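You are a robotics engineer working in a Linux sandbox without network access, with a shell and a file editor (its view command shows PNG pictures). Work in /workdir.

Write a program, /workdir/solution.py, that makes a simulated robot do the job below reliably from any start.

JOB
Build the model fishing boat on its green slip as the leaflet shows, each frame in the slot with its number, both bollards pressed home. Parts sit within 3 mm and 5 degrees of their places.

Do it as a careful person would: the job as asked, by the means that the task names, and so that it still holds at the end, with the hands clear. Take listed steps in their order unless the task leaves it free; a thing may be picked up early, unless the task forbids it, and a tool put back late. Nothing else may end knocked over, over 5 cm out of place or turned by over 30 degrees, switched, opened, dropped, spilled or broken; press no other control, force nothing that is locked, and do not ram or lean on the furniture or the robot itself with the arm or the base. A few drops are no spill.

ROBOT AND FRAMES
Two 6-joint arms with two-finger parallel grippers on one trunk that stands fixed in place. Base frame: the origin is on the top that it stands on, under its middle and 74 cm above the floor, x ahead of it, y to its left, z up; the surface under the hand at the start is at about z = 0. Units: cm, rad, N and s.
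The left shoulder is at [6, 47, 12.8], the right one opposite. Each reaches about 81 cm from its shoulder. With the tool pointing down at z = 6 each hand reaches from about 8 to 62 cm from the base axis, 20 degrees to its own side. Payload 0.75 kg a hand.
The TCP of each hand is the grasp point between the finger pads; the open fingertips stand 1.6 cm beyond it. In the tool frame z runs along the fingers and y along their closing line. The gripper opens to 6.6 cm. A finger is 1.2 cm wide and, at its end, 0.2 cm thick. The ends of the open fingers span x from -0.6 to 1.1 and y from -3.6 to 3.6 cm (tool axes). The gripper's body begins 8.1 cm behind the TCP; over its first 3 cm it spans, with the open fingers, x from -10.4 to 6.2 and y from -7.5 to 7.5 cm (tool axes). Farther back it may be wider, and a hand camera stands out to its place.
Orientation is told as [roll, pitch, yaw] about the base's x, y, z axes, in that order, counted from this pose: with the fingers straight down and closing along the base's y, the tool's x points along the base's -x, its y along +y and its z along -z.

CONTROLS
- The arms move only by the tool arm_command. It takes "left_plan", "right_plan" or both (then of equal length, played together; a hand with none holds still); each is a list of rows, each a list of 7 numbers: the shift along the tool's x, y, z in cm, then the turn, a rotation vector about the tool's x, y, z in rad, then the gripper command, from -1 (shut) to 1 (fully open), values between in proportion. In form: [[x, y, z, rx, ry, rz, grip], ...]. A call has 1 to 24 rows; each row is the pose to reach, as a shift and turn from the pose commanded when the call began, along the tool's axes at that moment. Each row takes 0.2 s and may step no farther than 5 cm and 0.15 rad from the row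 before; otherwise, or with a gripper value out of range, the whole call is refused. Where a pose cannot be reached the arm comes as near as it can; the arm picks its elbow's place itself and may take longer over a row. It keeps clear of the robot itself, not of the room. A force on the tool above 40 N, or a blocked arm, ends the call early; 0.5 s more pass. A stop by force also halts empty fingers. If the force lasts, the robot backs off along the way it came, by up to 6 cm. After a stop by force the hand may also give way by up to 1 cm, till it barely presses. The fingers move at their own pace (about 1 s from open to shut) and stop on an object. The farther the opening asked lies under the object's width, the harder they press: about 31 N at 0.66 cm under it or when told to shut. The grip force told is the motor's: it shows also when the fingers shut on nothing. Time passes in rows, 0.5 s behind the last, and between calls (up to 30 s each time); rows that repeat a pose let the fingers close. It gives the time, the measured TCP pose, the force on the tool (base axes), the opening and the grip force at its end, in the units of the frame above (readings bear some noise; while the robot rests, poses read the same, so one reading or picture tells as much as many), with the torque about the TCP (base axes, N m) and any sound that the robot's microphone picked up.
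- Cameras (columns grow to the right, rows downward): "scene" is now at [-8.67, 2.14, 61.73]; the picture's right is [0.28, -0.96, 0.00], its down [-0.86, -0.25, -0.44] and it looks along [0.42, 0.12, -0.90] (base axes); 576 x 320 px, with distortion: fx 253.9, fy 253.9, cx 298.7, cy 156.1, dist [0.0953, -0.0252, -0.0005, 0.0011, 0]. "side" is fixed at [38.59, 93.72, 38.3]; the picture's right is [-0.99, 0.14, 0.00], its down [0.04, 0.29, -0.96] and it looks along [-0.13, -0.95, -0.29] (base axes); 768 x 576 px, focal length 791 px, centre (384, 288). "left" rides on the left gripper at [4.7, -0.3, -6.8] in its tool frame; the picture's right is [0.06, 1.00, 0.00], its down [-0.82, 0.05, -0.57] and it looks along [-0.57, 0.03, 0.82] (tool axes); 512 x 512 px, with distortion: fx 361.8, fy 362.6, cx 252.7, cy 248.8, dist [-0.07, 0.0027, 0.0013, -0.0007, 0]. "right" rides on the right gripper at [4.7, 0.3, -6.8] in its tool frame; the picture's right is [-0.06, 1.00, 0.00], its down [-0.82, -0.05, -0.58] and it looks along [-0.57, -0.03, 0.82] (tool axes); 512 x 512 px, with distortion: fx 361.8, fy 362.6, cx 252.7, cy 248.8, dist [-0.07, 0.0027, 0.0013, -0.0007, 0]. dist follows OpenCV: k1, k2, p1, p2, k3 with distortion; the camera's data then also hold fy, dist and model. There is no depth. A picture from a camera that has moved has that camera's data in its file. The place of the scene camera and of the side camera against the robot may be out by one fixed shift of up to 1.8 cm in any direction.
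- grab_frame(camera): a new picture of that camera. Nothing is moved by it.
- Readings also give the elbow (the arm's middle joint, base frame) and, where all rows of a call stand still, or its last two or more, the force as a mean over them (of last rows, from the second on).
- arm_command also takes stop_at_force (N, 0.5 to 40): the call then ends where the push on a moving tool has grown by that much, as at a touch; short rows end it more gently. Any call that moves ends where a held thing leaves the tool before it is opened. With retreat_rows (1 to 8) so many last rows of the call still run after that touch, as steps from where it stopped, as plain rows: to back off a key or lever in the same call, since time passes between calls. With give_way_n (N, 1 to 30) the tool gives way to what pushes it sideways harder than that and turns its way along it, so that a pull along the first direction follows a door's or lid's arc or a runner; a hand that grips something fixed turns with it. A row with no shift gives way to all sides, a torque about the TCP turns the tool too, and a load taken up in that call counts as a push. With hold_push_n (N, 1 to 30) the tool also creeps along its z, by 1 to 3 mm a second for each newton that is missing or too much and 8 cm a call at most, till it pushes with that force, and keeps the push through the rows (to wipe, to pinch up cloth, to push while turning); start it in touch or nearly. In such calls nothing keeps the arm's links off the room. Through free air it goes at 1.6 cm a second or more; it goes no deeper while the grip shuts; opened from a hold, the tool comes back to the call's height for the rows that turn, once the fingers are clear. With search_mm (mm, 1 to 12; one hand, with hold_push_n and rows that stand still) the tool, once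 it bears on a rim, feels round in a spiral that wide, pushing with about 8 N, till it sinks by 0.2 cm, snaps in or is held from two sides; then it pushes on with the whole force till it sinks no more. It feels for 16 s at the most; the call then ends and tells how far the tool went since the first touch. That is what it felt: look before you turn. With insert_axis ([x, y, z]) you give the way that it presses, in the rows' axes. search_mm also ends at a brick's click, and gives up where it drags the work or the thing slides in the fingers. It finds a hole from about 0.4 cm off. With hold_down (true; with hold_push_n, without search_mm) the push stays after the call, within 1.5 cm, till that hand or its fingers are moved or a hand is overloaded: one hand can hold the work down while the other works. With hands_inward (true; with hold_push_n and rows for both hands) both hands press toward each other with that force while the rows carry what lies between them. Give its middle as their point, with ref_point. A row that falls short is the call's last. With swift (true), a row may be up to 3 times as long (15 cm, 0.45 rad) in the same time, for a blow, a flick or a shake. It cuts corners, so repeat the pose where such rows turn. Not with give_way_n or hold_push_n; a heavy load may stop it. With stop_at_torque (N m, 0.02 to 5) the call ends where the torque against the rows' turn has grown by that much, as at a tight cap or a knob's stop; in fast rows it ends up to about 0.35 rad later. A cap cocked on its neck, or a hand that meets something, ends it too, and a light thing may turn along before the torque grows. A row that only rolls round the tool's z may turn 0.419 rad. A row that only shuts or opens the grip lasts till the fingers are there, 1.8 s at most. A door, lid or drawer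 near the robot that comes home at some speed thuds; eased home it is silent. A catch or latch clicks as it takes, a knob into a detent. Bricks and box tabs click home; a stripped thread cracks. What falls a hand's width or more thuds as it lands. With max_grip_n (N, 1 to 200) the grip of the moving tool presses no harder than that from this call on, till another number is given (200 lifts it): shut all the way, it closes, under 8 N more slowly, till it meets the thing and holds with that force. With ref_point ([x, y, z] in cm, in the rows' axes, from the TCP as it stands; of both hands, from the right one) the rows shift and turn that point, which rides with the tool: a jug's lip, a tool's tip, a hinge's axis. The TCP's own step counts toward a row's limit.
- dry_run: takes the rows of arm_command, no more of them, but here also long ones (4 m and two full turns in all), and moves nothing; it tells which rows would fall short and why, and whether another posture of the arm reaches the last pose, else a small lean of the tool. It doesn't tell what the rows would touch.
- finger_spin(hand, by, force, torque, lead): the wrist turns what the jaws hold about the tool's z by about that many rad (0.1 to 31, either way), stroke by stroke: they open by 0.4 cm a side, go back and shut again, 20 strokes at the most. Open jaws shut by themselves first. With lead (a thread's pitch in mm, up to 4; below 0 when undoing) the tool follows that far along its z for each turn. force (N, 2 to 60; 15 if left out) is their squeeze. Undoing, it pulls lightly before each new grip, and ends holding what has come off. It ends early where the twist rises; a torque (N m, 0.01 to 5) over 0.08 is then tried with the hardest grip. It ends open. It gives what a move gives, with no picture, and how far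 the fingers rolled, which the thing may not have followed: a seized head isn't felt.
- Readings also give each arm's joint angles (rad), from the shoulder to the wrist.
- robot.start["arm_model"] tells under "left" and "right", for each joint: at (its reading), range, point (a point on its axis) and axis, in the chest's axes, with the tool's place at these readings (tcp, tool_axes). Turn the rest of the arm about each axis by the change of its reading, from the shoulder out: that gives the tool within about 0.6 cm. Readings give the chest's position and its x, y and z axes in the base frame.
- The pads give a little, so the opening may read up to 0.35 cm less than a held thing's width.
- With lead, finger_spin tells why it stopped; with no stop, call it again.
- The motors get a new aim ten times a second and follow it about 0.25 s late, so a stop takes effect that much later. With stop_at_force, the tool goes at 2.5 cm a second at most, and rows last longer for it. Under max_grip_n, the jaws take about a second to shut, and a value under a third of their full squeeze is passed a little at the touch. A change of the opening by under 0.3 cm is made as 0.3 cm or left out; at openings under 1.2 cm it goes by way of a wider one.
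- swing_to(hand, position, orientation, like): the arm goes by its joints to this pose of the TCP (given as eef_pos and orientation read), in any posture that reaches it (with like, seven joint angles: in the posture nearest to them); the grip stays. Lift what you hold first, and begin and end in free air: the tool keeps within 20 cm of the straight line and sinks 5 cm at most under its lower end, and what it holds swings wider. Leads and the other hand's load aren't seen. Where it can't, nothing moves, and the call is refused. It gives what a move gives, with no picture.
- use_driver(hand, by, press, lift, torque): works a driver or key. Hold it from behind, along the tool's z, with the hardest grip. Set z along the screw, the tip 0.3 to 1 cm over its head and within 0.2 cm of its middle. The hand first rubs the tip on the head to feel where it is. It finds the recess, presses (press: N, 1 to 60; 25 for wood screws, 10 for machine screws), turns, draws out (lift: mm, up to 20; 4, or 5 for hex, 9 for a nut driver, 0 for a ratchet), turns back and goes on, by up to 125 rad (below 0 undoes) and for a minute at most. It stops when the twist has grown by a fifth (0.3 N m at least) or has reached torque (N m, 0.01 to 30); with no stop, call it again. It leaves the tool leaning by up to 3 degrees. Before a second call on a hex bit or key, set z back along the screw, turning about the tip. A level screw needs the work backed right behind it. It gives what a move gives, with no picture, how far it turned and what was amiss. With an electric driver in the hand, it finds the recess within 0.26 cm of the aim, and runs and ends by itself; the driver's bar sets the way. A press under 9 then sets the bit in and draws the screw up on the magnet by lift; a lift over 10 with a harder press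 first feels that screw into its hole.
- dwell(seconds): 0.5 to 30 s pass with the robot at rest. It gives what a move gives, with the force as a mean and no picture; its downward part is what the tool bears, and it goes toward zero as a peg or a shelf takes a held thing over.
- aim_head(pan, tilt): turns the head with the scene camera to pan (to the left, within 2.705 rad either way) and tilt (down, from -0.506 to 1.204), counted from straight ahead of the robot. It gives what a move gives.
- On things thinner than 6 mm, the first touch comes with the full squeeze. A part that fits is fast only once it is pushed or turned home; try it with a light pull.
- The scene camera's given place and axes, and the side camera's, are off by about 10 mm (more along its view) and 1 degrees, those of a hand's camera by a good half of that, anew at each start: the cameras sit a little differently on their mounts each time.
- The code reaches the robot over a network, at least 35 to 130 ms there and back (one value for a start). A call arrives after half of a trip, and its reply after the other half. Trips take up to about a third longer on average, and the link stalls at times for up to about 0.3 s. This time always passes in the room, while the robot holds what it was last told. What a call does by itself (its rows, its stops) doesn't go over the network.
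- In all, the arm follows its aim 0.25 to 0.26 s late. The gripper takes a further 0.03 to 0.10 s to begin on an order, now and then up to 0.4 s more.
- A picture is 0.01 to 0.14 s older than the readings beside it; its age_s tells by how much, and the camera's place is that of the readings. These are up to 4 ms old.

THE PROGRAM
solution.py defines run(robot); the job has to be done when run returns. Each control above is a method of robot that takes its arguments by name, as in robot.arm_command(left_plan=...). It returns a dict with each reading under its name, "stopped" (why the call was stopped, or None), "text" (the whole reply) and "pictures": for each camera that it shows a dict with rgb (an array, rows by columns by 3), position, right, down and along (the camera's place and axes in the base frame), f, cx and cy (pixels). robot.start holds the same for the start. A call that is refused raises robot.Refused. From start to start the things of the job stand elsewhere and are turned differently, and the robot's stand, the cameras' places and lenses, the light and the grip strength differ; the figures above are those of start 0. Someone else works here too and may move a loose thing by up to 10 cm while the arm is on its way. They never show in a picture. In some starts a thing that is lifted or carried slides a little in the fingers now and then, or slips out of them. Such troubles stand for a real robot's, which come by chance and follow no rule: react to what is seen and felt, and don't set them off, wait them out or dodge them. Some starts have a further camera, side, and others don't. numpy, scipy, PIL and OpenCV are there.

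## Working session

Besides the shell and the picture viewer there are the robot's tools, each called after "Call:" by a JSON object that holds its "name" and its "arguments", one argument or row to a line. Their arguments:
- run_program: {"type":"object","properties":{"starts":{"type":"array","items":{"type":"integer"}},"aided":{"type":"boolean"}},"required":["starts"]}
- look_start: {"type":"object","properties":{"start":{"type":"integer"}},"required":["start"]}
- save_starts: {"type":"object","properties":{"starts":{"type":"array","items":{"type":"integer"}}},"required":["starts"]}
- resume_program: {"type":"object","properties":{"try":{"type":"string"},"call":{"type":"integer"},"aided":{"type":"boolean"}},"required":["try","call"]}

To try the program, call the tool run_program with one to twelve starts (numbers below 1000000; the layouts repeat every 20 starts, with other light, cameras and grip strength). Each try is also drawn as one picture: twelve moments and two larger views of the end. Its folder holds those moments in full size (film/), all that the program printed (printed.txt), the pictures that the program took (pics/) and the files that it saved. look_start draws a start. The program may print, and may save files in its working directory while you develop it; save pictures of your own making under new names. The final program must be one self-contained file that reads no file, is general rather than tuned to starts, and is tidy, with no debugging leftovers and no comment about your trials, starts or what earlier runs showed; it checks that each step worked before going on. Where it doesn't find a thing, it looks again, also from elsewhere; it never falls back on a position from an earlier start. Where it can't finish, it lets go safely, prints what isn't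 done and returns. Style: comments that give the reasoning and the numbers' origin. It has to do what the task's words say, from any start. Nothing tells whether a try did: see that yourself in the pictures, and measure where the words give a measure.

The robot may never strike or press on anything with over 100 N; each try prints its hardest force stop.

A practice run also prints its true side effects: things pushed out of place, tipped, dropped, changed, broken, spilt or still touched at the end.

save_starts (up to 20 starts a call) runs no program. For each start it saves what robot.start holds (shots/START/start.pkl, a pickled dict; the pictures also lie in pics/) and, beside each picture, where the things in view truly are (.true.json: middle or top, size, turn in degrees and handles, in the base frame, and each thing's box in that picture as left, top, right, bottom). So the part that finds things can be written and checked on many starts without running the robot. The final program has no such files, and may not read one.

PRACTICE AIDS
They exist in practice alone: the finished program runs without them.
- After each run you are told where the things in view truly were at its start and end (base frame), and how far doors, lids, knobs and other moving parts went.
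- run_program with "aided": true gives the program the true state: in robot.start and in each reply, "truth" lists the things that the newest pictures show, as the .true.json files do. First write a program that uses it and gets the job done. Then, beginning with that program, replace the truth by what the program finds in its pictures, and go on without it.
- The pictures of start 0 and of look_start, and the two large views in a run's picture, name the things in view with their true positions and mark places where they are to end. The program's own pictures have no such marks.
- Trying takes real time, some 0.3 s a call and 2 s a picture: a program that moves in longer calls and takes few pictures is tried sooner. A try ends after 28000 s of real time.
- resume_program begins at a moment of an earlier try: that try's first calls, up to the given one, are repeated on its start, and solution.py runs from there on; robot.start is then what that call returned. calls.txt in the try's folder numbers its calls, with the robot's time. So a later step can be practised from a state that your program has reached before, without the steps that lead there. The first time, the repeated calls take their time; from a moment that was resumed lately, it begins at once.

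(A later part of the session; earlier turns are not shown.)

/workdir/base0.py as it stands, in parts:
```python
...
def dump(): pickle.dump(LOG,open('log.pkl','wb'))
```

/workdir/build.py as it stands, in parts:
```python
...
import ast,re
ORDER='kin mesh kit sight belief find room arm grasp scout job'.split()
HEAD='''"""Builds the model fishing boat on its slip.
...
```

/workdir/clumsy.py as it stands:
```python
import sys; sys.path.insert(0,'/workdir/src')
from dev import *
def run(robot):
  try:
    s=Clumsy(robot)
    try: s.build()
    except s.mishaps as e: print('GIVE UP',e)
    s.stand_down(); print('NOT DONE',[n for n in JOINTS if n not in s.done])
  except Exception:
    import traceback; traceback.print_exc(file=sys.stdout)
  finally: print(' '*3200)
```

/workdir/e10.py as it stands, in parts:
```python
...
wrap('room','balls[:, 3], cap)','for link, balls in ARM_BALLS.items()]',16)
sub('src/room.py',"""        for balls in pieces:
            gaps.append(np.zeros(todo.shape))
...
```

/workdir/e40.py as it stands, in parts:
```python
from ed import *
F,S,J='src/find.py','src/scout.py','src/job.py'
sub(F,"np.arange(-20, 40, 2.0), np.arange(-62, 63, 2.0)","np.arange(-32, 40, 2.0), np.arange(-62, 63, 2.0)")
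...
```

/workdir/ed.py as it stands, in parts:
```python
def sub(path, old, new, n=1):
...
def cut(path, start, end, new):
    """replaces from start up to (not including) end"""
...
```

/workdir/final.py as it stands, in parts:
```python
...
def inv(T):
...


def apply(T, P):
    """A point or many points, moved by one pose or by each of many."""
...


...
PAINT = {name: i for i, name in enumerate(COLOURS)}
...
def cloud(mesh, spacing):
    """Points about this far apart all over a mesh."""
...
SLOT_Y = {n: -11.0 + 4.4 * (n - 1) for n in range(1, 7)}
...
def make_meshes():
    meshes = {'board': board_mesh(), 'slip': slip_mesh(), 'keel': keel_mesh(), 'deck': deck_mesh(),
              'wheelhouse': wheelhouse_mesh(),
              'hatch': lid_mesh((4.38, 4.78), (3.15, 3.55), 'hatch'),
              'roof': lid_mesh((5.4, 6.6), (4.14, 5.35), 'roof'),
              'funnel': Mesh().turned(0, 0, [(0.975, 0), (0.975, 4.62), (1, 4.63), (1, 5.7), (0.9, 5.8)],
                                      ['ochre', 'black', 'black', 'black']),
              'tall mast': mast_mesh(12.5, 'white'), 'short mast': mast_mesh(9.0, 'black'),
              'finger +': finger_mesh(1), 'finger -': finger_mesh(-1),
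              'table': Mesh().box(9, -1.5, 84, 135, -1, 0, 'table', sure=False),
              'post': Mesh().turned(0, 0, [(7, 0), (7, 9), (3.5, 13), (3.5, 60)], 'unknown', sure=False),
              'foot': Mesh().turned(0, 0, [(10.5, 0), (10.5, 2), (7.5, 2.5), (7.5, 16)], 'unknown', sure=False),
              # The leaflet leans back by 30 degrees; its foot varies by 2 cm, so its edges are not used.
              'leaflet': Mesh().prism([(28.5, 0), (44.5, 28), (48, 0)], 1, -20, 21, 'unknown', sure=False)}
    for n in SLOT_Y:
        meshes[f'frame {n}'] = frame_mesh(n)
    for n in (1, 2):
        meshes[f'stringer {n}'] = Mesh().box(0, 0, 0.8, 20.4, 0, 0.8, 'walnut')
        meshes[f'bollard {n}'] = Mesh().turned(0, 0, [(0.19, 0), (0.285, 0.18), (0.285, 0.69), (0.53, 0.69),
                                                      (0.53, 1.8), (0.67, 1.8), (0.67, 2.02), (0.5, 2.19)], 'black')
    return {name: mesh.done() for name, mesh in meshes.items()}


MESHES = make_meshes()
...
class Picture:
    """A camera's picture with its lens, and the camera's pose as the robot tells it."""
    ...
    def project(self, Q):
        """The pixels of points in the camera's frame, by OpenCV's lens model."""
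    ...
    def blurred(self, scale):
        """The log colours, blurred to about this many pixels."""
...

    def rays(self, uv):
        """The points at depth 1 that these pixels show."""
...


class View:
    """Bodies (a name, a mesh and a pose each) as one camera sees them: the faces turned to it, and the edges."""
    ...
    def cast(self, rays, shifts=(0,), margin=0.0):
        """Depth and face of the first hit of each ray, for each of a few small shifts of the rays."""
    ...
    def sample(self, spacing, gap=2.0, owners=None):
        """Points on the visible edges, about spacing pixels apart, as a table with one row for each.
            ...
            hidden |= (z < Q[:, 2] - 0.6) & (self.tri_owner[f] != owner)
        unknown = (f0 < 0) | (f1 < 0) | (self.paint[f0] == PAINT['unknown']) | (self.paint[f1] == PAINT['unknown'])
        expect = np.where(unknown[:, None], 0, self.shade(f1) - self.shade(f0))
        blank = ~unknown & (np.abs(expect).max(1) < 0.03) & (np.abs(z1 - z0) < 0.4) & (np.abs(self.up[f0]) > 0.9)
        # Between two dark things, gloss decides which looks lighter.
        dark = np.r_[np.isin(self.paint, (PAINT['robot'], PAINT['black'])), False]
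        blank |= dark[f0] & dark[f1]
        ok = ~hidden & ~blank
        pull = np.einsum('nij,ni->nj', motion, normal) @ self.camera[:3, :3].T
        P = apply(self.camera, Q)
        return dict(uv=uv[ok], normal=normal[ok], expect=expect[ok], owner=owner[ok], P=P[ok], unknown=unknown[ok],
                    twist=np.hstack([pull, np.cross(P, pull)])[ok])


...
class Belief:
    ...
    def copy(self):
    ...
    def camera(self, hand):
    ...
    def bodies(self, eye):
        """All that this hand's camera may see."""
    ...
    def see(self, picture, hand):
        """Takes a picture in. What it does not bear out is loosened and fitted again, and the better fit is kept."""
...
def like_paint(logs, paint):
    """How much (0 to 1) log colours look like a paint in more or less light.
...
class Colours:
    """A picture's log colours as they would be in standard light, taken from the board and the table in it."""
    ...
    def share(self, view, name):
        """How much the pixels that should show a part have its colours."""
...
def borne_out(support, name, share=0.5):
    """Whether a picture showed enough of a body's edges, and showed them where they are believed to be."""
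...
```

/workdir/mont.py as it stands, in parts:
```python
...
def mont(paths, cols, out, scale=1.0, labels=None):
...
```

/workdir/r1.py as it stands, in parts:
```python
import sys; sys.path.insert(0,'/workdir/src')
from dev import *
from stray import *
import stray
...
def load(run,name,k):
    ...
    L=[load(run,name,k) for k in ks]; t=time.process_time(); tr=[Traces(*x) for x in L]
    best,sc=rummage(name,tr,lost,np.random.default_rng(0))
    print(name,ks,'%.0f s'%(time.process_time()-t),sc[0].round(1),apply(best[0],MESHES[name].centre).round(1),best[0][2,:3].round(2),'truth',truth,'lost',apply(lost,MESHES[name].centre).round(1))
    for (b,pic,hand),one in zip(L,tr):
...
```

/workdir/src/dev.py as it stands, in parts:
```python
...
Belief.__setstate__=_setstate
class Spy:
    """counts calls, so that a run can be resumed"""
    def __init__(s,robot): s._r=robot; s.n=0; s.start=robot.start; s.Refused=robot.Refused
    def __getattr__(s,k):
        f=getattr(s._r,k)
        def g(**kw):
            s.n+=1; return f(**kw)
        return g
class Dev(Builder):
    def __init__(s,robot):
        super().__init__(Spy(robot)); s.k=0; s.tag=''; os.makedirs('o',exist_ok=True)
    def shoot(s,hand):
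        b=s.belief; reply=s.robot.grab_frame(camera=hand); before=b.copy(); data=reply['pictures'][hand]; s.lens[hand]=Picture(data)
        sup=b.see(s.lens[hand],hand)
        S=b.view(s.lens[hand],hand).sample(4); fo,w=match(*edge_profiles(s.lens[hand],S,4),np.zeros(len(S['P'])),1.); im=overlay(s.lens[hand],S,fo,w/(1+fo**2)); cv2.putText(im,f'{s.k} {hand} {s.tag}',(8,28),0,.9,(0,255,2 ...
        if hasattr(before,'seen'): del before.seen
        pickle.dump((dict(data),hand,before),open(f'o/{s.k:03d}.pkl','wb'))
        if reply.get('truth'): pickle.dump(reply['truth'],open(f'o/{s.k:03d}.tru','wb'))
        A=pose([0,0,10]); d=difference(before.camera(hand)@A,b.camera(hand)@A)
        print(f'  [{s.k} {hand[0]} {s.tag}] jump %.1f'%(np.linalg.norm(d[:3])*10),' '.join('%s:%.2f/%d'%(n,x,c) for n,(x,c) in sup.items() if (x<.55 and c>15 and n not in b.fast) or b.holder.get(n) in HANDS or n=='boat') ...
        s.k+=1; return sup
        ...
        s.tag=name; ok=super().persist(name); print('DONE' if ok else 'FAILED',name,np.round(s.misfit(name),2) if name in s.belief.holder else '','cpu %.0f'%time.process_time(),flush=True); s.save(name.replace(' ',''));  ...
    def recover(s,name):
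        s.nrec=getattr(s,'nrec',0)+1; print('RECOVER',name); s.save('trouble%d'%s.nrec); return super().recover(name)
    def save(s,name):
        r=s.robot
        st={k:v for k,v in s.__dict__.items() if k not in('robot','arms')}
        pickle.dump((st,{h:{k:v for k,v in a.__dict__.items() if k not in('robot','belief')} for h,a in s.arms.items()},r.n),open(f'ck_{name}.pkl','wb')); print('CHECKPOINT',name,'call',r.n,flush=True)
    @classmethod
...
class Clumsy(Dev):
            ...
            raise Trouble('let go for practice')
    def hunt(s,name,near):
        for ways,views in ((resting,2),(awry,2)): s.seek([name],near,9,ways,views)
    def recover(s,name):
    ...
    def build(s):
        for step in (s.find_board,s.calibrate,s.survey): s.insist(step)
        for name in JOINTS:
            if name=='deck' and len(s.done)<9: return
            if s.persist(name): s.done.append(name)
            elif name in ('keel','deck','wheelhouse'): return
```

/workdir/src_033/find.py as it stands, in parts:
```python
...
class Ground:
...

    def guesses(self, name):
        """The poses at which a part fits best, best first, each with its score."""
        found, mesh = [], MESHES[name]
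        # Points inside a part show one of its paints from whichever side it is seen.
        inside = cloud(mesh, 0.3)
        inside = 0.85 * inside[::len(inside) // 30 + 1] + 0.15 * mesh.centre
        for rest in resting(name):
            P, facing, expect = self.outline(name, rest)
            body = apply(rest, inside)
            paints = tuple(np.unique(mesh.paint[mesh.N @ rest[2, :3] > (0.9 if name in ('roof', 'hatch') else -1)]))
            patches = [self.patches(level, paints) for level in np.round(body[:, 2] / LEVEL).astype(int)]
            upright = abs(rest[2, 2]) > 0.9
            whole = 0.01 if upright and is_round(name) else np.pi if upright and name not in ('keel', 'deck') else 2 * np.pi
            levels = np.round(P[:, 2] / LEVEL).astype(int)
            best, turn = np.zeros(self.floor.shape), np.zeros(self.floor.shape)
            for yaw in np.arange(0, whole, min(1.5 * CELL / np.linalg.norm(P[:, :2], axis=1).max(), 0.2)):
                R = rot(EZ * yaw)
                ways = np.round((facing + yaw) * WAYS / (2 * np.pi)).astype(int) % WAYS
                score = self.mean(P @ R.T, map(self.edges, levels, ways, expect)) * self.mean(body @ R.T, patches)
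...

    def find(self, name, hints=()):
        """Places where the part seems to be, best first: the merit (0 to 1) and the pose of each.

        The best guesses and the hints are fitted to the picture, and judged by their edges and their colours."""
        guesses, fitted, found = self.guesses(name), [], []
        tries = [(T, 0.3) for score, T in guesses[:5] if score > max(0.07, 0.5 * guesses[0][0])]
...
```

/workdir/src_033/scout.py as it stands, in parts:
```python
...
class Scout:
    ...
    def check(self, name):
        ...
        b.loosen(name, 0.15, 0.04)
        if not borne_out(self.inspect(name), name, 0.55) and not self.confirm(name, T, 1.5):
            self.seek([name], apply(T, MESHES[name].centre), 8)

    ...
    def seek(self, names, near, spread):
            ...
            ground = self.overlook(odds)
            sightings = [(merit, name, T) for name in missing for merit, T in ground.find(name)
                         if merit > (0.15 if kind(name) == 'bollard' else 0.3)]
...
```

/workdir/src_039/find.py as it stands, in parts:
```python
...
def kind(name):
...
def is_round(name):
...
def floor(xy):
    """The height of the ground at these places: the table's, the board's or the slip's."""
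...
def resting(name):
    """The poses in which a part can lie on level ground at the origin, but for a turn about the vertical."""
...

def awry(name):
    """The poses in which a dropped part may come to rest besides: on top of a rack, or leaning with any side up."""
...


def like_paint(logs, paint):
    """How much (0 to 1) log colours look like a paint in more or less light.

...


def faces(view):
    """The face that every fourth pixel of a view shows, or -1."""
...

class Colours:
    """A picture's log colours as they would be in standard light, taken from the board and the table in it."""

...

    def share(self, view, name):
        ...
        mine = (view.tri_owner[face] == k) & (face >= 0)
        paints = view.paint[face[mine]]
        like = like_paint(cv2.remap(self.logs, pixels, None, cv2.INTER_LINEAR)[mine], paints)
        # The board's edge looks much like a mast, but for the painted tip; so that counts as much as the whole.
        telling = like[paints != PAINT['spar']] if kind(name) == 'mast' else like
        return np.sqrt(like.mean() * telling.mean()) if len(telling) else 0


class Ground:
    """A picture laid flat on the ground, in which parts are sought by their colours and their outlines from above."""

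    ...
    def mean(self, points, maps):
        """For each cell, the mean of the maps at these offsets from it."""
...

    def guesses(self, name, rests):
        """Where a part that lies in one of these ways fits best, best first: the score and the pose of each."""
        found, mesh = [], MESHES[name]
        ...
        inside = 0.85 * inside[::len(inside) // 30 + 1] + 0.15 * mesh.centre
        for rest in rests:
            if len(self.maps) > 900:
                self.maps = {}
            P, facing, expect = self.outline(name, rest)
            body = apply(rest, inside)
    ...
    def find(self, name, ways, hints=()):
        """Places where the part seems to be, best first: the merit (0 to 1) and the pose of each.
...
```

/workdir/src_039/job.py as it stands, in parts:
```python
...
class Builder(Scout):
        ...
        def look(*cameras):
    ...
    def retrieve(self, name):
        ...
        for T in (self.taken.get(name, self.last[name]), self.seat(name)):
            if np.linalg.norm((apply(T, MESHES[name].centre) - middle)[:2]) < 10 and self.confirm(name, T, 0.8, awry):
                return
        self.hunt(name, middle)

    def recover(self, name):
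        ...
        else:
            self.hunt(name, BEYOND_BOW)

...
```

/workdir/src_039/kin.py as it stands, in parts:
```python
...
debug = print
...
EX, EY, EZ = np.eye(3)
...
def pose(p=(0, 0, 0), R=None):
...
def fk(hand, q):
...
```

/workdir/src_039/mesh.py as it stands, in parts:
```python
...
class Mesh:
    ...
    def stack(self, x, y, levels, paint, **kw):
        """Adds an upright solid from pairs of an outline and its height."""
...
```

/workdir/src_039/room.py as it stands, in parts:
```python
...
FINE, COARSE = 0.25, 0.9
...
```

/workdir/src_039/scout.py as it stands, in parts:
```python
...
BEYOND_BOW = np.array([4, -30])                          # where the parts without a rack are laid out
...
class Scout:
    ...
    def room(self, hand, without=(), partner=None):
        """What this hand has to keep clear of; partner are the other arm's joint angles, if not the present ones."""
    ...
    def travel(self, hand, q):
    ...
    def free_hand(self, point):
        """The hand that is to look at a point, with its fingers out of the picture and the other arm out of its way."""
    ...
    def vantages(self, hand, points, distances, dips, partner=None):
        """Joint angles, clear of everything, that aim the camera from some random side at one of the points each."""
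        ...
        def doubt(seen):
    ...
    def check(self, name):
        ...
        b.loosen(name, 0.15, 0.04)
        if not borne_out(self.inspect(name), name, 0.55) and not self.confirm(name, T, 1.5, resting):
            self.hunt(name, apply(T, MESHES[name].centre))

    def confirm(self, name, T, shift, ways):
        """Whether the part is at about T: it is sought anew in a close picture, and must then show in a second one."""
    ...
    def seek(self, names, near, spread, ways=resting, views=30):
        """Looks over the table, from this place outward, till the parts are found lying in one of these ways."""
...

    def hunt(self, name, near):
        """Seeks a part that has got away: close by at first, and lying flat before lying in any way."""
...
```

```bash
cd /workdir && cat > src/stray.py <<'EOF'
from scipy.spatial.distance import cdist
from find import *

# ---- Finding a part that has been dropped, and may lie in any way ----

BINS = 12                             # edges are sorted into this many directions
CHANCE = 0.25                         # about how well any place among stray edges matches one of them


class Traces:
    """The edges in a picture that nothing known accounts for, as maps of the distance to them by direction."""

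    def __init__(self, belief, picture, hand):
        self.picture, self.camera = picture, belief.camera(hand)
        view = View(picture, self.camera, belief.bodies(hand))
        depth, face = survey_grid(view)
        self.depth = cv2.erode(np.float32(depth), np.ones((2, 2)))
        plain = np.uint8((face >= 0) & (view.paint[face] != PAINT['unknown']))
        dx, dy = (cv2.Sobel(picture.blurred(2), cv2.CV_32F, k, 1 - k) for k in (1, 0))
        # Wood grain steps by less than 0.1 in log colour; the kernel gives about 3.5 times the step.
        edge = cv2.Canny(np.int16(1000 * dx), np.int16(1000 * dy), 250, 500, L2gradient=True) > 0
        edge &= cv2.resize(plain, picture.size.tolist()) > 0
        facing = np.arctan2(2 * (dx * dy).sum(-1), (dx * dx - dy * dy).sum(-1)) / 2
        S = view.sample(1.5)
        known = np.arctan2(S['normal'][:, 1], S['normal'][:, 0])
        self.maps = np.zeros((BINS, *edge.shape), np.float32)
        for k, angle in enumerate(np.arange(BINS) * np.pi / BINS):
            old = np.zeros(edge.shape, np.uint8)
            u, v = S['uv'][np.abs(np.sin(known - angle)) < 0.6].round().astype(int).T
            old[v, u] = 1
            new = edge & (np.abs(np.sin(facing - angle)) < 0.25) & (cv2.dilate(old, np.ones((5, 5))) == 0)
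            self.maps[k] = cv2.distanceTransform(np.uint8(~new), cv2.DIST_L2, 3)

    def worth(self, edges, T, blur):
        """For each of many poses of a part, how many more of its edge points show within blur (cm) than by chance."""
        points, ways, left, right, sharp = edges
        C = np.float32(inv(self.camera) @ T)
        Q, along = apply(C, points).astype(np.float32), ways @ C[:, :3, :3].swapaxes(1, 2)
        eye = -np.einsum('nij,ni->nj', C[:, :3, :3], C[:, :3, 3])
        a, b = (eye @ N.T > (N * points).sum(1) for N in (left, right))
        uv = self.picture.project(Q)
        shown = ((a != b) | (a & b & sharp)) & (uv > 0).all(-1) & (uv < self.picture.size - 1).all(-1)
        u, v = np.where(shown[..., None], uv, 0).astype(int).transpose(2, 0, 1)
        shown &= self.depth[v // 4, u // 4] > Q[..., 2] - 1
        du, dv = (along[..., k] - Q[..., k] / Q[..., 2] * along[..., 2] for k in (0, 1))
        way = np.round(np.arctan2(du, -dv) * BINS / np.pi).astype(int) % BINS
        miss = self.maps[way, v, u] * Q[..., 2] / (self.picture.f[0] * blur)
        return (shown * np.hypot(du, dv) * (1 / (1 + miss ** 2) - CHANCE)).sum(1)


def edge_points(mesh, count):
    """Points spread evenly on a mesh's edges, with each edge's direction, its faces' normals and its sharpness."""
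    A, B = mesh.V[mesh.E[:, 0]], mesh.V[mesh.E[:, 1]]
    length = np.linalg.norm(B - A, axis=1) * (np.abs((mesh.N[mesh.E[:, 2]] * mesh.N[mesh.E[:, 3]]).sum(1)) < 0.999)
    at = (np.arange(count) + 0.5) / count * length.sum()
    k = np.searchsorted(np.cumsum(length), at)
    ways = (B - A)[k] / length[k, None]
    points = B[k] - ways * (np.cumsum(length)[k] - at)[:, None]
    return *map(np.float32, (points, ways, mesh.N[mesh.E[k, 2]], mesh.N[mesh.E[k, 3]])), mesh.sharp[k]


def rummage(name, traces, lost, spread, perch, rng, count=200000):
    """Up to three poses, best first, in which a part would account for the traces.

    It lies within about spread (cm) of the pose lost, on the ground or on something up to perch above it."""
    mesh = MESHES[name]
    edges = edge_points(mesh, 150 if is_round(name) else 70)
    spoke = edges[0] - mesh.centre
    lever = np.sqrt((spoke ** 2).sum(1).mean() - (spoke ** 2).mean(0))

    def shaken(T, size):
        """The poses, each shifted and turned at random so that its edges move by about size (cm)."""
        step = np.tile(np.eye(4), (len(T), 1, 1))
        step[:, :3, :3] = Rot.from_rotvec(rng.standard_normal((len(T), 3)) * np.minimum(size / lever, 2)).as_matrix()
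        step[:, :3, 3] = mesh.centre - step[:, :3, :3] @ mesh.centre
        T = T @ step
        T[:, :3, 3] += rng.standard_normal((len(T), 3)) * size
        return T

    def height(T):
        return (T[:, 2, :3] @ edges[0].T).min(1) + T[:, 2, 3] - floor(apply(T, mesh.centre)[:, :2])

    swarm = shaken(np.tile(lost, (count, 1, 1)), spread)
    swarm[:, 2, 3] += rng.exponential(0.4, count) + rng.uniform(-perch, perch, count).clip(0) - height(swarm)
    # The best of the swarm breed, and the blur shrinks with their number.
    for blur in (0.6, 0.5, 0.4, 0.3, 0.25, 0.2, 0.15, 0.12, 0.1, 0.1):
        worth = np.concatenate([sum(one.worth(edges, part, blur) for one in traces)
                                for part in np.array_split(swarm, len(swarm) // 2000 + 1)])
        worth -= 10 * (-0.2 - height(swarm)).clip(0)
        order = np.argsort(-worth)[:int(3000 * blur)]
        best, worth = swarm[order], worth[order]
        swarm = np.concatenate([best, shaken(np.repeat(best, 15, axis=0), 0.6 * blur)])
    found = []
    for T in best[worth > max(0.6 * worth[0], 3)]:
        if all(cdist(apply(T, edges[0]), apply(known, cloud(mesh, 0.3))).min(1).max() > 1 for known in found):
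            found.append(T)
    debug('      rummage', worth[0].round(1), [(apply(T, mesh.centre).round(1), T[2, :3].round(2)) for T in found[:3]])
    return found[:3]
EOF
python - <<'EOF'
from ed import *
F='src/find.py'
cut(F,'def awry(name):','def like_paint','')
EOF
sed -n 30,48p src/find.py; cat ed.py; grep -n "faces(" src/*.py; grep -n "ways" src/find.py src/scout.py src/job.py src/dev.py
```

```text
    """The pose of a mesh that touches the ground at the origin with this direction of its own pointing up."""
    R = axes(up, EX if abs(up[1]) > 0.7 else EY).T
    return pose(-np.r_[(R @ mesh.centre)[:2], (mesh.V @ R[2]).min()], R)


def resting(name):
    """The poses in which a part can lie on level ground at the origin, but for a turn about the vertical."""
    ups = dict(keel=(EX, -EX), frame=(EY,), stringer=(EZ,), deck=(EZ, -EZ), wheelhouse=(EZ, -EZ, EX, EY),
               hatch=(EZ, -EZ), roof=(EZ, -EZ), funnel=(EZ, -EZ, EX), bollard=((1, 0, 0.1), -EZ), mast=(EX,))
    return [grounded(MESHES[name], up) for up in ups[kind(name)]]


def like_paint(logs, paint):
    """How much (0 to 1) log colours look like a paint in more or less light.

    Tints hold to about 0.04, except that gloss washes a strong colour out toward the lamp's white."""
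    own = LOG_COLOUR[paint] - LOG_COLOUR[PAINT['white']]
    own = (own - (own @ THIRD)[..., None]).astype(np.float32)
    d = logs - LOG_COLOUR[paint].astype(np.float32)
def sub(path, old, new, n=1):
    s=open(path).read(); assert s.count(old)>=1, (path, old[:60]); assert n==0 or s.count(old)==n, (path, old[:60], s.count(old)); open(path,'w').write(s.replace(old,new))
def cut(path, start, end, new):
    """replaces from start up to (not including) end"""
    s=open(path).read(); assert s.count(start)==1,(path,start,s.count(start)); a=s.index(start); b=s.index(end,a+len(start)) if end else len(s); open(path,'w').write(s[:a]+new+s[b:])
src/find.py:55:def faces(view):
src/find.py:65:        face = faces(view)
src/scout.py:251:        free = np.uint8(faces(fingers) < 0)
src/find.py:155:        """Where a part that lies in one of these ways fits best, best first: the score and the pose of each."""
src/find.py:174:                ways = np.round((facing + yaw) * WAYS / (2 * np.pi)).astype(int) % WAYS
src/find.py:175:                score = self.mean(P @ R.T, map(self.edges, levels, ways, expect)) * self.mean(body @ R.T, patches)
src/find.py:185:    def find(self, name, ways, hints=()):
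src/find.py:189:        guesses, fitted, found = self.guesses(name, ways(name)), [], []
src/scout.py:203:    def confirm(self, name, T, shift, ways):
src/scout.py:220:        for merit, T in ground.find(name, ways, [(T, shift)])[:4]:
src/scout.py:271:    def seek(self, names, near, spread, ways=resting, views=30):
src/scout.py:272:        """Looks over the table, from this place outward, till the parts are found lying in one of these ways."""
src/scout.py:283:            sightings = [(merit, name, T) for name in missing for merit, T in ground.find(name, ways)
src/scout.py:293:                if not self.confirm(name, T, 0.3, ways):
src/scout.py:299:        for ways, views in ((resting, 3), (awry, 3), (resting, 30), (awry, 10)):
src/scout.py:300:            self.seek([name], near, 9, ways, views)
src/job.py:232:        ways = np.array([rest @ turn for rest in resting(name) for turn in turns(name)]
src/job.py:234:        from_above = np.flatnonzero((ways @ grip)[:, 2, 2] < -0.6)
src/job.py:242:        places = places @ ways[way]
src/job.py:285:        """How uncertain (cm) the places where a part meets its seat are, mainly sideways."""
src/dev.py:97:        for ways,views in ((resting,2),(awry,2)): s.seek([name],near,9,ways,views)
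```

```bash
cd /workdir && python - <<'EOF'
from ed import *
F='src/find.py'
cut(F,'def faces(view):','class Colours','''def coarse(view):
    """The depth and the face (or -1) that every fourth pixel of a view shows."""
    pixels = np.stack(np.meshgrid(*(np.arange(2, n, 4) for n in view.picture.size)), -1)
    return [x.reshape(pixels.shape[:2]) for x in view.cast(view.picture.rays(pixels))[0]]


''')
sub(F,'face = faces(view)','face = coarse(view)[1]')
sub('src/stray.py','survey_grid(view)','coarse(view)')
sub(F,'''    def guesses(self, name, rests):
        """Where a part that lies in one of these ways fits best, best first: the score and the pose of each."""''','''    def guesses(self, name):
        """Where a resting part fits best, best first: the score and the pose of each."""''')
sub(F,'''        for rest in rests:
            if len(self.maps) > 900:
                self.maps = {}
''','''        for rest in resting(name):
''')
sub(F,'def find(self, name, ways, hints=()):','def find(self, name, hints=()):')
sub(F,'self.guesses(name, ways(name))','self.guesses(name)')
sub(F,'''        # The board's edge looks much like a mast, but for the painted tip; so that counts as much as the whole.
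        telling = like[paints != PAINT['spar']] if kind(name) == 'mast' else like
        return np.sqrt(like.mean() * telling.mean()) if len(telling) else 0
''','''        # Only its tip tells a mast from the board's edge, and its dot a frame from the next, so those count as much
        # as the whole. A frame that is seen edge-on gets the benefit of the doubt.
        telling = like[paints != PAINT[dict(mast='spar', frame='ply').get(kind(name), 'unknown')]]
        if kind(name) == 'frame' and len(telling) < 6 <= len(like):
            return np.sqrt(like.mean() * 0.4)
        return np.sqrt(like.mean() * telling.mean()) if len(telling) else 0
''')
sub('src/room.py','from find import *','from stray import *')
F='src/scout.py'
sub(F,'np.uint8(faces(fingers) < 0)','np.uint8(coarse(fingers)[1] < 0)')
sub(F,'''not self.confirm(name, T, 1.5, resting):
            self.hunt(name, apply(T, MESHES[name].centre))''','''not self.confirm(name, T, 1.5):
            self.hunt(name, T)''')
sub(F,'def confirm(self, name, T, shift, ways):','def confirm(self, name, T, shift):')
sub(F,'ground.find(name, ways, [(T, shift)])','ground.find(name, [(T, shift)])')
sub(F,'''    def seek(self, names, near, spread, ways=resting, views=30):
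        """Looks over the table, from this place outward, till the parts are found lying in one of these ways."""''','''    def seek(self, names, near, spread, views=30):
        """Looks over the table, from this place outward, till the parts are found resting on level ground."""''')
sub(F,'ground.find(name, ways)','ground.find(name)')
sub(F,'self.confirm(name, T, 0.3, ways)','self.confirm(name, T, 0.3)')
cut(F,'    def hunt(self, name, near):','','''    def comb(self, name, lost, spread):
        """Seeks a part that may lie in any way within about spread (cm) of the pose lost, looking from three sides."""
        b, traces = self.belief, []
        point = apply(lost, MESHES[name].centre)
        known = np.concatenate([apply(b.pose(part), cloud(MESHES[part], COARSE)) for part in ('board', *b.holder)])
        below = (np.linalg.norm((known - point)[:, :2], axis=1) < spread) & (known[:, 2] < point[2])
        perch = known[below, 2].max(initial=0)
        point[2] = 2 + perch / 2
        hand, sights = self.free_hand(point), [EZ]
        for _ in range(3):
            q = self.vantages(hand, np.tile(point, (6000, 1)), np.array([17, 25]) + 2 * spread, (40, 70))
            eyes = apply(b.value['stand'] @ fk(hand, q), b.value[hand + ' mount'][:3, 3]) - point
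            eyes /= np.linalg.norm(eyes, axis=1, keepdims=True)
            k = (eyes @ np.transpose(sights)).max(1).argmin()
            sights.append(eyes[k])
            self.travel(hand, q[k])
            self.look(hand)
            traces.append(Traces(b, self.lens[hand], hand))
        return any(self.confirm(name, T, 0.3) for T in rummage(name, traces, lost, spread, perch, b.rng))

    def hunt(self, name, lost):
        """Seeks a part that has got away from a pose: close by at first, and then all over the table."""
        for spread, views in ((3.5, 4), (6, 30), (4, 0)):
            if name not in self.belief.holder and not self.comb(name, lost, spread):
                self.seek([name], apply(lost, MESHES[name].centre), 9, views)
''')
F='src/job.py'
sub(F,'self.confirm(name, T, 0.8, awry)','self.confirm(name, T, 0.8)')
sub(F,'self.hunt(name, middle)','self.hunt(name, self.last[name])')
sub(F,'self.hunt(name, BEYOND_BOW)','self.seek([name], BEYOND_BOW, 17)')
sub('build.py',"find room","find stray room")
EOF
grep -n "def apply" -A8 src/kin.py; grep -n "def unit" -A4 src/kin.py; grep -n "def cloud" -B2 -A16 src/mesh.py; grep -n "LOG_COLOUR\|PAINT" src/mesh.py; sed -n 1,25p src/mesh.py
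```

```text
44:def apply(T, P):
45-    """A point or many points, moved by one pose or by each of many."""
46-    P = np.asarray(P, float)
47-    return P @ T[..., :3, :3].swapaxes(-1, -2) + (T[..., None, :3, 3] if P.ndim > 1 else T[..., :3, 3])
48-
49-
50-def axes(z, y):
51-    """The rotation with this z axis whose y axis is nearest to y."""
52-    z = unit(z)
11:def unit(v):
12-    v = np.asarray(v, float)
13-    return v / np.linalg.norm(v)
14-
15-
122-
123-@lru_cache(maxsize=None)
124:def cloud(mesh, spacing):
125-    """Points about this far apart all over a mesh."""
126-    rows = []
127-    for corners in mesh.V[mesh.F]:
128-        k = np.linalg.norm(corners - np.roll(corners, 1, 0), axis=1).argmax()
129-        a, b, c = corners[k - 1], corners[k], corners[k - 2]
130-        base = np.linalg.norm(b - a)
131-        for t in np.linspace(0, 1, int(np.linalg.norm(np.cross(b - a, c - a)) / base / spacing) + 2):
132-            s = np.linspace(0, 1, int(base * (1 - t) / spacing) + 2)[:, None]
133-            rows.append((a + (b - a) * s) * (1 - t) + c * t)
134-    P = np.concatenate(rows)
135-    return P[np.unique(np.round(P / spacing), axis=0, return_index=True)[1]]
136-
137-
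138-SIDES = 16
139-
140-
14:PAINT = {name: i for i, name in enumerate(COLOURS)}
16:LOG_COLOUR = np.log(np.array(list(COLOURS.values()), float) + DARK)
76:        self.paint += [PAINT[p] for p in P]
from functools import lru_cache
import numpy as np
from kin import *

# ---- Shapes ----

# Each paint as a hand's camera shows it on a level face in ordinary light (red, green, blue).
COLOURS = dict(table=(148, 116, 80), board=(200, 170, 125), ply=(225, 182, 118), deck=(250, 225, 168),
               redwood=(200, 108, 72), slip=(128, 148, 120), block=(245, 195, 135), walnut=(110, 76, 56),
               white=(248, 235, 213), glass=(56, 56, 54), roof=(209, 76, 63), hatch=(88, 125, 96),
               ochre=(205, 146, 46), black=(62, 59, 55), spar=(190, 135, 80), robot=(30, 27, 25), unknown=(0, 0, 0),
               **{'dot 1': (135, 65, 140), 'dot 2': (55, 105, 175), 'dot 3': (65, 140, 60), 'dot 4': (225, 190, 40),
                  'dot 5': (235, 120, 30), 'dot 6': (200, 45, 30)})
PAINT = {name: i for i, name in enumerate(COLOURS)}
DARK = 12                        # added to colours before they are compared, so that the grain of black counts little
LOG_COLOUR = np.log(np.array(list(COLOURS.values()), float) + DARK)


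def area(a, b, c):
    """Twice the signed area of a plane triangle."""
    return (b[0] - a[0]) * (c[1] - a[1]) - (b[1] - a[1]) * (c[0] - a[0])


def ears(poly):
    """Cuts a polygon into triangles, by clipping its shortest ear again and again."""
```

```bash
cd /workdir && python - <<'EOF'
from ed import *
sub('r1.py',"best,sc=rummage(name,tr,lost,np.random.default_rng(0))","best=rummage(name,tr,lost,3.5,6,np.random.default_rng(0))")
sub('r1.py',"sc[0].round(1),","")
EOF
python r1.py 012345 &
cat > r2.py <<'EOF'
import sys; sys.path.insert(0,'/workdir/src')
from dev import *
import glob
rows=[]
for f in sorted(glob.glob('runs/041_start147/o/*.pkl'))[:70:2]:
    data,hand,b=pickle.load(open(f,'rb')); pic=Picture(data); sup=b.see(pic,hand); view=b.view(pic,hand); col=Colours(pic,view)
    for n in range(1,7):
        name=f'frame {n}'
        if not borne_out(sup,name,.55) or sup[name][1]<25: continue
        good=col.share(view,name); k=view.names.index(name); mine=(view.tri_owner==k)&(view.paint==PAINT[f'dot {n}']); bad=[]
        for m in range(1,7):
            if m!=n: view.paint[mine]=PAINT[f'dot {m}']; bad.append(col.share(view,name))
        view.paint[mine]=PAINT[f'dot {n}']
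        rows.append((n,good,max(bad)))
rows=np.array(rows)
for n in range(1,7):
    r=rows[rows[:,0]==n]; print(n,' '.join('%.2f/%.2f'%tuple(x[1:]) for x in r))
EOF
python r2.py; wait
```

```text
1 0.01/0.00 0.00/0.00 0.40/0.40 0.46/0.00 0.67/0.00 0.59/0.59 0.57/0.57 0.66/0.00 0.68/0.00 0.56/0.56 0.61/0.00 0.32/0.00
2 0.45/0.00 0.00/0.00 0.00/0.00 0.00/0.00 0.56/0.56 0.55/0.55
3 0.47/0.00 0.05/0.00 0.00/0.00 0.00/0.01 0.71/0.00 0.50/0.00
4 0.04/0.05 0.01/0.01 0.00/0.00 0.44/0.29 0.40/0.31 0.65/0.24 0.04/0.02
5 0.72/0.06 0.56/0.56 0.07/0.03 0.07/0.03 0.50/0.11 0.84/0.07 0.82/0.08 0.76/0.06 0.73/0.07
6 0.03/0.07 0.00/0.00 0.55/0.01 0.55/0.01 0.00/0.00 0.23/0.23 0.21/0.01 0.00/0.00
      rummage 37.9 [(array([11.2, 29.6,  3.9]), array([-0.69,  0.  ,  0.72]))]
frame 2 [66, 67, 71] 8 s [11.2 29.6  3.9] [-0.69  0.    0.72] truth (11.2, 29.6, 3.8) lost [11.1 31.9 11.1]
      rummage 31.3 [(array([11.2, 29.8,  3.9]), array([-0.72,  0.01,  0.7 ]))]
frame 2 [68, 70, 74] 8 s [11.2 29.8  3.9] [-0.72  0.01  0.7 ] truth (11.2, 29.6, 3.8) lost [11.1 31.9 11.1]
      rummage 35.2 [(array([20.4, 34.7,  2.9]), array([-0.02,  0.75,  0.67]))]
frame 3 [79, 82, 84] 8 s [20.4 34.7  2.9] [-0.02  0.75  0.67] truth (20.4, 34.7, 2.9) lost [22.1 34.6 10.4]
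      rummage 25.9 [(array([20.5, 34.6,  2.9]), array([-0.02, -0.77,  0.63]))]
frame 3 [80, 81, 83] 8 s [20.5 34.6  2.9] [-0.02 -0.77  0.63] truth (20.4, 34.7, 2.9) lost [22.1 34.6 10.4]
      rummage 21.7 [(array([21.4, -0.5,  5.4]), array([0., 0., 1.])), (array([21.3, -4.9,  5.5]), array([-0.,  0.,  1.]))]
keel [25, 27, 28] 8 s [21.4 -0.5  5.4] [0. 0. 1.] truth (21.4, -0.5, 5.4) lost [21.6 -0.7 11.6]
      rummage 26.7 [(array([ 0.4, 38.6,  3.5]), array([-0.76, -0.  ,  0.65]))]
frame 6 [143, 144, 147] 8 s [ 0.4 38.6  3.5] [-0.76 -0.    0.65] truth (0.3, 38.6, 3.6) lost [ 0.2 36.2 10.2]
```

```bash
cd /workdir && cat > r2.py <<'EOF'
import sys; sys.path.insert(0,'/workdir/src')
from dev import *
from mont import mont
import glob
rows=[]; ims=[]
files=sorted(glob.glob('runs/041_start147/o/*.pkl'))[:170:3]+sorted(glob.glob('runs/041_start157/o/*.pkl'))[:24:2]
for f in files:
    data,hand,b=pickle.load(open(f,'rb')); pic=Picture(data); sup=b.see(pic,hand); view=b.view(pic,hand); col=Colours(pic,view)
    for n in range(1,7):
        name=f'frame {n}'
        if not borne_out(sup,name,.55) or sup[name][1]<25: continue
        k=view.names.index(name)
        corners = view.picture.project(view.tris[view.tri_owner == k].reshape(-1, 3)).clip(0, view.picture.size - 1)
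        pixels = np.stack(np.meshgrid(*np.linspace(corners.min(0), corners.max(0), 40).T), -1).astype(np.float32)
        face = view.cast(view.picture.rays(pixels))[0][1].reshape(40, 40)
        mine = (view.tri_owner[face] == k) & (face >= 0); dot=mine&(view.paint[face]==PAINT[f'dot {n}'])
        if dot.sum()<6: continue
        L=cv2.remap(col.logs, pixels, None, cv2.INTER_LINEAR)
        rows.append((n,L[dot],L[mine&~dot],f))
        u,v=pixels[dot].mean(0).astype(int); im=np.pad(pic.rgb,((30,30),(30,30),(0,0)))[v:v+60,u:u+60,::-1].copy(); im=cv2.resize(im,(120,120)); cv2.putText(im,'%d %.2f'%(n,like_paint(L[dot],PAINT[f'dot {n}']).mean()),(2,14),0,.5,(255,255,255),1); ims.append((n,im))
pickle.dump(rows,open('v/dots.pkl','wb'))
mont([im for n,im in sorted(ims,key=lambda x:x[0])],12,'v/a.png',1)
print(len(ims))
EOF
python r2.py
```

```text
72
```

View /workdir/v/a.png

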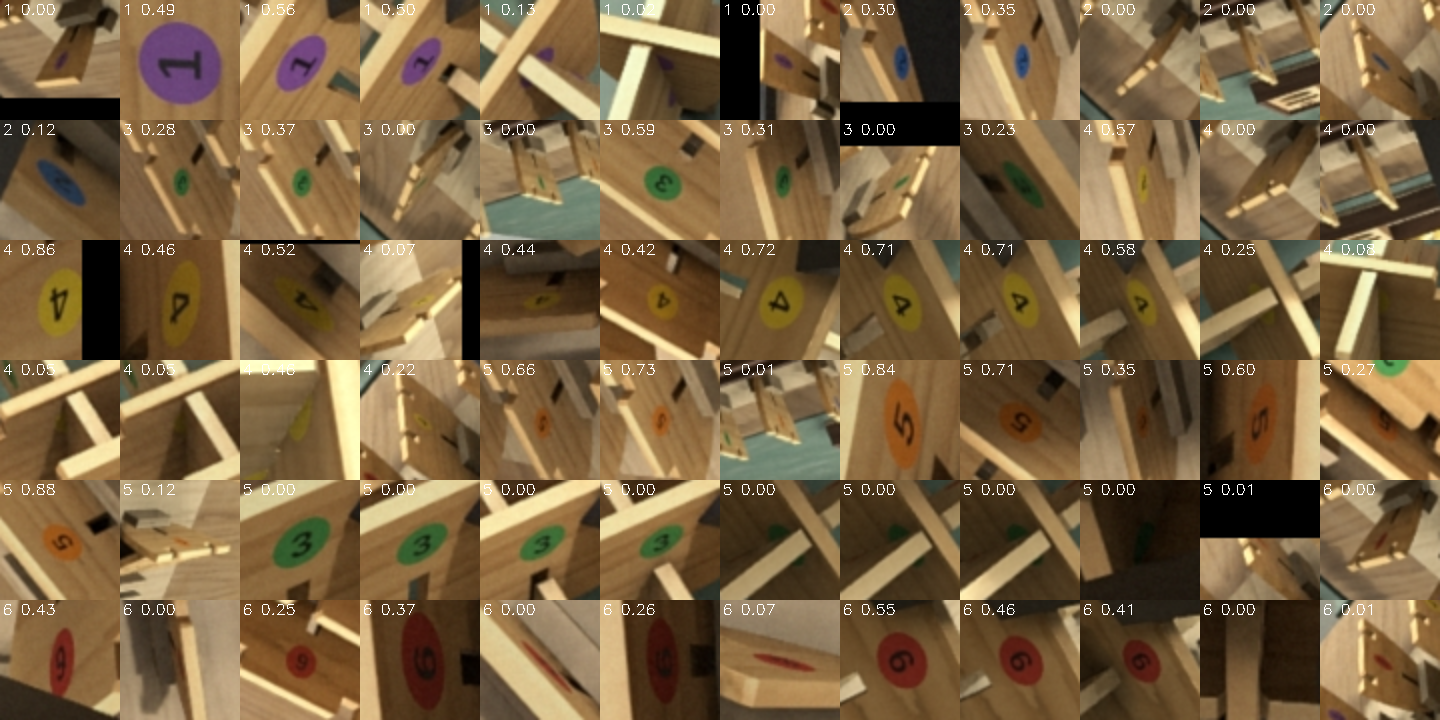

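```bash
cd /workdir && python - <<'EOF'
from ed import *
F='src/find.py'
cut(F,"        paints = view.paint[face[mine]]",'class Ground','''        paints, logs = view.paint[face[mine]], cv2.remap(self.logs, pixels, None, cv2.INTER_LINEAR)[mine]
        like = like_paint(logs, paints)
        if kind(name) == 'mast':
            # The board's edge looks much like a mast, but for the painted tip; so that counts as much as the whole.
            tip = like[paints != PAINT['spar']]
            return np.sqrt(like.mean() * tip.mean()) if len(tip) else 0
        if kind(name) == 'frame' and (paints != PAINT['ply']).any():
            # The frames are much alike, but for their dots. One that is seen at a slant looks like none of them.
            dots = {n: like_paint(logs[paints != PAINT['ply']], PAINT[f'dot {n}']).mean() + 0.1 for n in SLOT_Y}
            return like.mean() * dots[int(name[-1])] / max(dots.values())
        return like.mean() if len(like) else 0


''')
F='src/dev.py'
cut(F,"    def hunt(s,name,near):","    def recover(s,name):\n        n=","""    def seek(s,names,near,spread,views=30): return super().seek(names,near,spread,min(views,3) if len(names)==1 else views)
""")
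sub(F,"""            if name=='deck' and len(s.done)<9: return
""","")
sub(F,"pickle.dump((st,","st['lens']={h:slim(p) for h,p in st['lens'].items()}\n        pickle.dump((st,")
sub(F,"class Spy:","""def slim(p):
    p=copy.copy(p); p.logs={}; return p
class Spy:""")
sub(F,"pickle.dump((dict(data),hand,before),open(f'o/{s.k:03d}.pkl','wb'))","if s.KEEP or s.tag=='recover': pickle.dump((dict(data),hand,before),open(f'o/{s.k:03d}.pkl','wb'))")
sub(F,"class Dev(Builder):\n","class Dev(Builder):\n    KEEP=False\n")
sub(F,"s.save('trouble%d'%s.nrec); return super().recover(name)","s.save('trouble%d'%s.nrec); s.tag='recover'\n        try: return super().recover(name)\n        finally: s.tag=name")
EOF
cat > r3.py <<'EOF'
import sys; sys.path.insert(0,'/workdir/src')
from dev import *
rows=pickle.load(open('v/dots.pkl','rb'))
for n in range(1,7):
    out=[]
    for m,D,P,f in rows:
        if m==n:
            d={k:like_paint(D,PAINT[f'dot {k}']).mean()+.1 for k in range(1,7)}; out.append('%.2f'%(d[n]/max(d.values())))
    print(n,*out)
EOF
python r3.py; python - <<'EOF'
import sys; sys.path.insert(0,'/workdir/src')
from dev import *
st,arms,n=pickle.load(open('/workdir/runs/041_start147/ck_frame2.pkl','rb'))
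for k,v in st.items(): print(k,len(pickle.dumps(v))//1000)
for h,a in arms.items():
    for k,v in a.items(): print(h,k,len(pickle.dumps(v))//1000)
EOF
```

```text
1 1.00 1.00 1.00 1.00 1.00 1.00 1.00
2 1.00 1.00 1.00 1.00 1.00 1.00
3 1.00 1.00 1.00 1.00 1.00 1.00 1.00 1.00
4 1.00 0.99 1.00 1.00 1.00 1.00 1.00 1.00 1.00 1.00 1.00 1.00 1.00 1.00 1.00 1.00 1.00 1.00 1.00
5 1.00 1.00 1.00 1.00 1.00 1.00 1.00 1.00 1.00 1.00 0.16 0.20 0.23 0.25 0.53 0.53 0.47 0.48 1.00
6 0.91 1.00 0.99 1.00 1.00 1.00 1.00 1.00 1.00 1.00 1.00 1.00 0.87
belief 242
lens 36177
unseen 0
taken 0
last 0
done 0
whim 0
k 0
tag 0
gone 0
tries 0
nrec 0
left hand 0
left aim 0
left grip 0
left reply 3
left trim 0
left pull 0
right hand 0
right aim 0
right grip 0
right reply 3
right trim 0
right pull 0
```

```bash
cd /workdir && python - <<'EOF'
import glob,os
keep={'041_start147':{66,67,71,68,70,74,79,82,84,80,81,83,143,144,147},'041_start157':{25,27,28}}
for r,ks in keep.items():
    for f in glob.glob(f'runs/{r}/o/*'):
        b=os.path.basename(f)
        if not (b[:3].isdigit() and int(b[:3]) in ks): os.remove(f)
    for f in glob.glob(f'runs/{r}/ck_*'):
        if not any(t+'.pkl' in f for t in (['trouble3','trouble4','trouble8'] if '147' in r else ['trouble1'])): os.remove(f)
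EOF
rm -rf runs/041*/pics runs/017*/o runs/017*/pics; du -sh /workdir; cp clumsy.py solution.py; python -c "import solution"
```

```text
398M	/workdir
```

Call:
{"name": "run_program", "arguments": {
  "starts": [147,157],
  "aided": true
}}

```text
start 147: the program ran to its end; ended at 432 s after 138 calls; force stops 0; side effects: none; picture: runs/042_start147/film.png
truly, at the start (base frame, cm): boat keel middle [51.3, -5.1, 5.4], turned -90.0 degrees; red dot frame middle [30.7, 28.5, 3.5], turned 0.0 degrees; orange dot frame middle [46.3, 28.5, 3.5], turned 0.0 degrees; yellow dot frame middle [35.9, 28.5, 3.5], turned 0.0 degrees; green dot frame middle [51.5, 28.5, 3.5], turned 0.0 degrees; blue dot frame middle [41.1, 28.5, 3.5], turned 0.0 degrees; purple dot frame middle [25.5, 28.5, 3.5], turned 0.0 degrees; deck stringer middle [40.5, 15.8, 2.2], turned 0.0 degrees; deck stringer middle [40.5, 19.4, 2.2], turned 0.0 degrees; boat deck middle [41.7, -5.0, 2.7], turned -90.0 degrees; white wheelhouse middle [48.5, -29.5, 3.0], turned -90.0 degrees; wheelhouse roof middle [32.7, -46.5, 1.5], turned 99.0 degrees; hatch cover middle [49.1, -42.0, 2.0], turned 11.0 degrees; boat funnel middle [34.2, -34.3, 3.8], turned 48.0 degrees; tall mast middle [30.0, -27.5, 7.2], turned -90.0 degrees; short mast middle [30.0, -32.5, 5.4], turned -90.0 degrees
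truly, at the end (base frame, cm): boat keel middle [51.4, -4.8, 5.4], turned -90.0 degrees; red dot frame middle [30.7, 28.5, 3.5], turned 0.0 degrees; orange dot frame middle [46.3, 28.5, 3.5], turned 0.0 degrees; yellow dot frame middle [35.9, 28.5, 3.5], turned 0.0 degrees; green dot frame middle [51.5, 28.5, 3.5], turned 0.0 degrees; blue dot frame middle [41.1, 28.5, 3.5], turned 0.0 degrees; purple dot frame middle [25.5, 28.5, 3.5], turned 0.0 degrees; deck stringer middle [40.5, 15.8, 2.2], turned 0.0 degrees; deck stringer middle [40.5, 19.4, 2.2], turned 0.0 degrees; boat deck middle [41.7, -5.0, 2.7], turned -90.0 degrees; white wheelhouse middle [48.5, -29.5, 3.0], turned -90.0 degrees; wheelhouse roof middle [32.7, -46.5, 1.5], turned 99.0 degrees; hatch cover middle [49.1, -42.0, 2.0], turned 11.0 degrees; boat funnel middle [34.2, -34.3, 3.8], turned 48.0 degrees; tall mast middle [30.0, -27.5, 7.2], turned -90.0 degrees; short mast middle [30.0, -32.5, 5.4], turned -90.0 degrees

start 157: the program ran to its end; ended at 367 s after 130 calls; force stops 0; side effects: none; picture: runs/042_start157/film.png
truly, at the start (base frame, cm): boat keel middle [51.3, 4.9, 5.4], turned -90.0 degrees; red dot frame middle [30.7, 38.5, 3.5], turned 0.0 degrees; orange dot frame middle [46.3, 38.5, 3.5], turned 0.0 degrees; yellow dot frame middle [35.9, 38.5, 3.5], turned 0.0 degrees; green dot frame middle [51.5, 38.5, 3.5], turned 0.0 degrees; blue dot frame middle [41.1, 38.5, 3.5], turned 0.0 degrees; purple dot frame middle [25.5, 38.5, 3.5], turned 0.0 degrees; deck stringer middle [40.5, 25.8, 2.2], turned 0.0 degrees; deck stringer middle [40.5, 29.4, 2.2], turned 0.0 degrees; boat deck middle [41.7, 5.0, 2.7], turned -90.0 degrees; white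 wheelhouse middle [46.9, -36.6, 3.0], turned -164.0 degrees; wheelhouse roof middle [47.3, -27.1, 2.0], turned -166.0 degrees; hatch cover middle [39.5, -34.9, 1.5], turned -91.0 degrees; boat funnel middle [34.5, -22.4, 3.8], turned 104.0 degrees; tall mast middle [30.0, -17.5, 7.2], turned -90.0 degrees; short mast middle [30.0, -22.5, 5.4], turned -90.0 degrees
truly, at the end (base frame, cm): boat keel middle [55.2, 2.8, 3.8], turned -90.0 degrees; red dot frame middle [30.7, 38.5, 3.5], turned 0.0 degrees; orange dot frame middle [46.3, 38.5, 3.5], turned 0.0 degrees; yellow dot frame middle [35.9, 38.5, 3.5], turned 0.0 degrees; green dot frame middle [51.5, 38.5, 3.5], turned 0.0 degrees; blue dot frame middle [41.1, 38.5, 3.5], turned 0.0 degrees; purple dot frame middle [25.5, 38.5, 3.5], turned 0.0 degrees; deck stringer middle [40.5, 25.8, 2.2], turned 0.0 degrees; deck stringer middle [40.5, 29.4, 2.2], turned 0.0 degrees; boat deck middle [41.7, 5.0, 2.7], turned -90.0 degrees; white wheelhouse middle [46.9, -36.6, 3.0], turned -164.0 degrees; wheelhouse roof middle [47.3, -27.1, 2.0], turned -166.0 degrees; hatch cover middle [39.5, -34.9, 1.5], turned -91.0 degrees; boat funnel middle [34.5, -22.4, 3.8], turned 104.0 degrees; tall mast middle [30.0, -17.5, 7.2], turned -90.0 degrees; short mast middle [30.0, -22.5, 5.4], turned -90.0 degrees
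```

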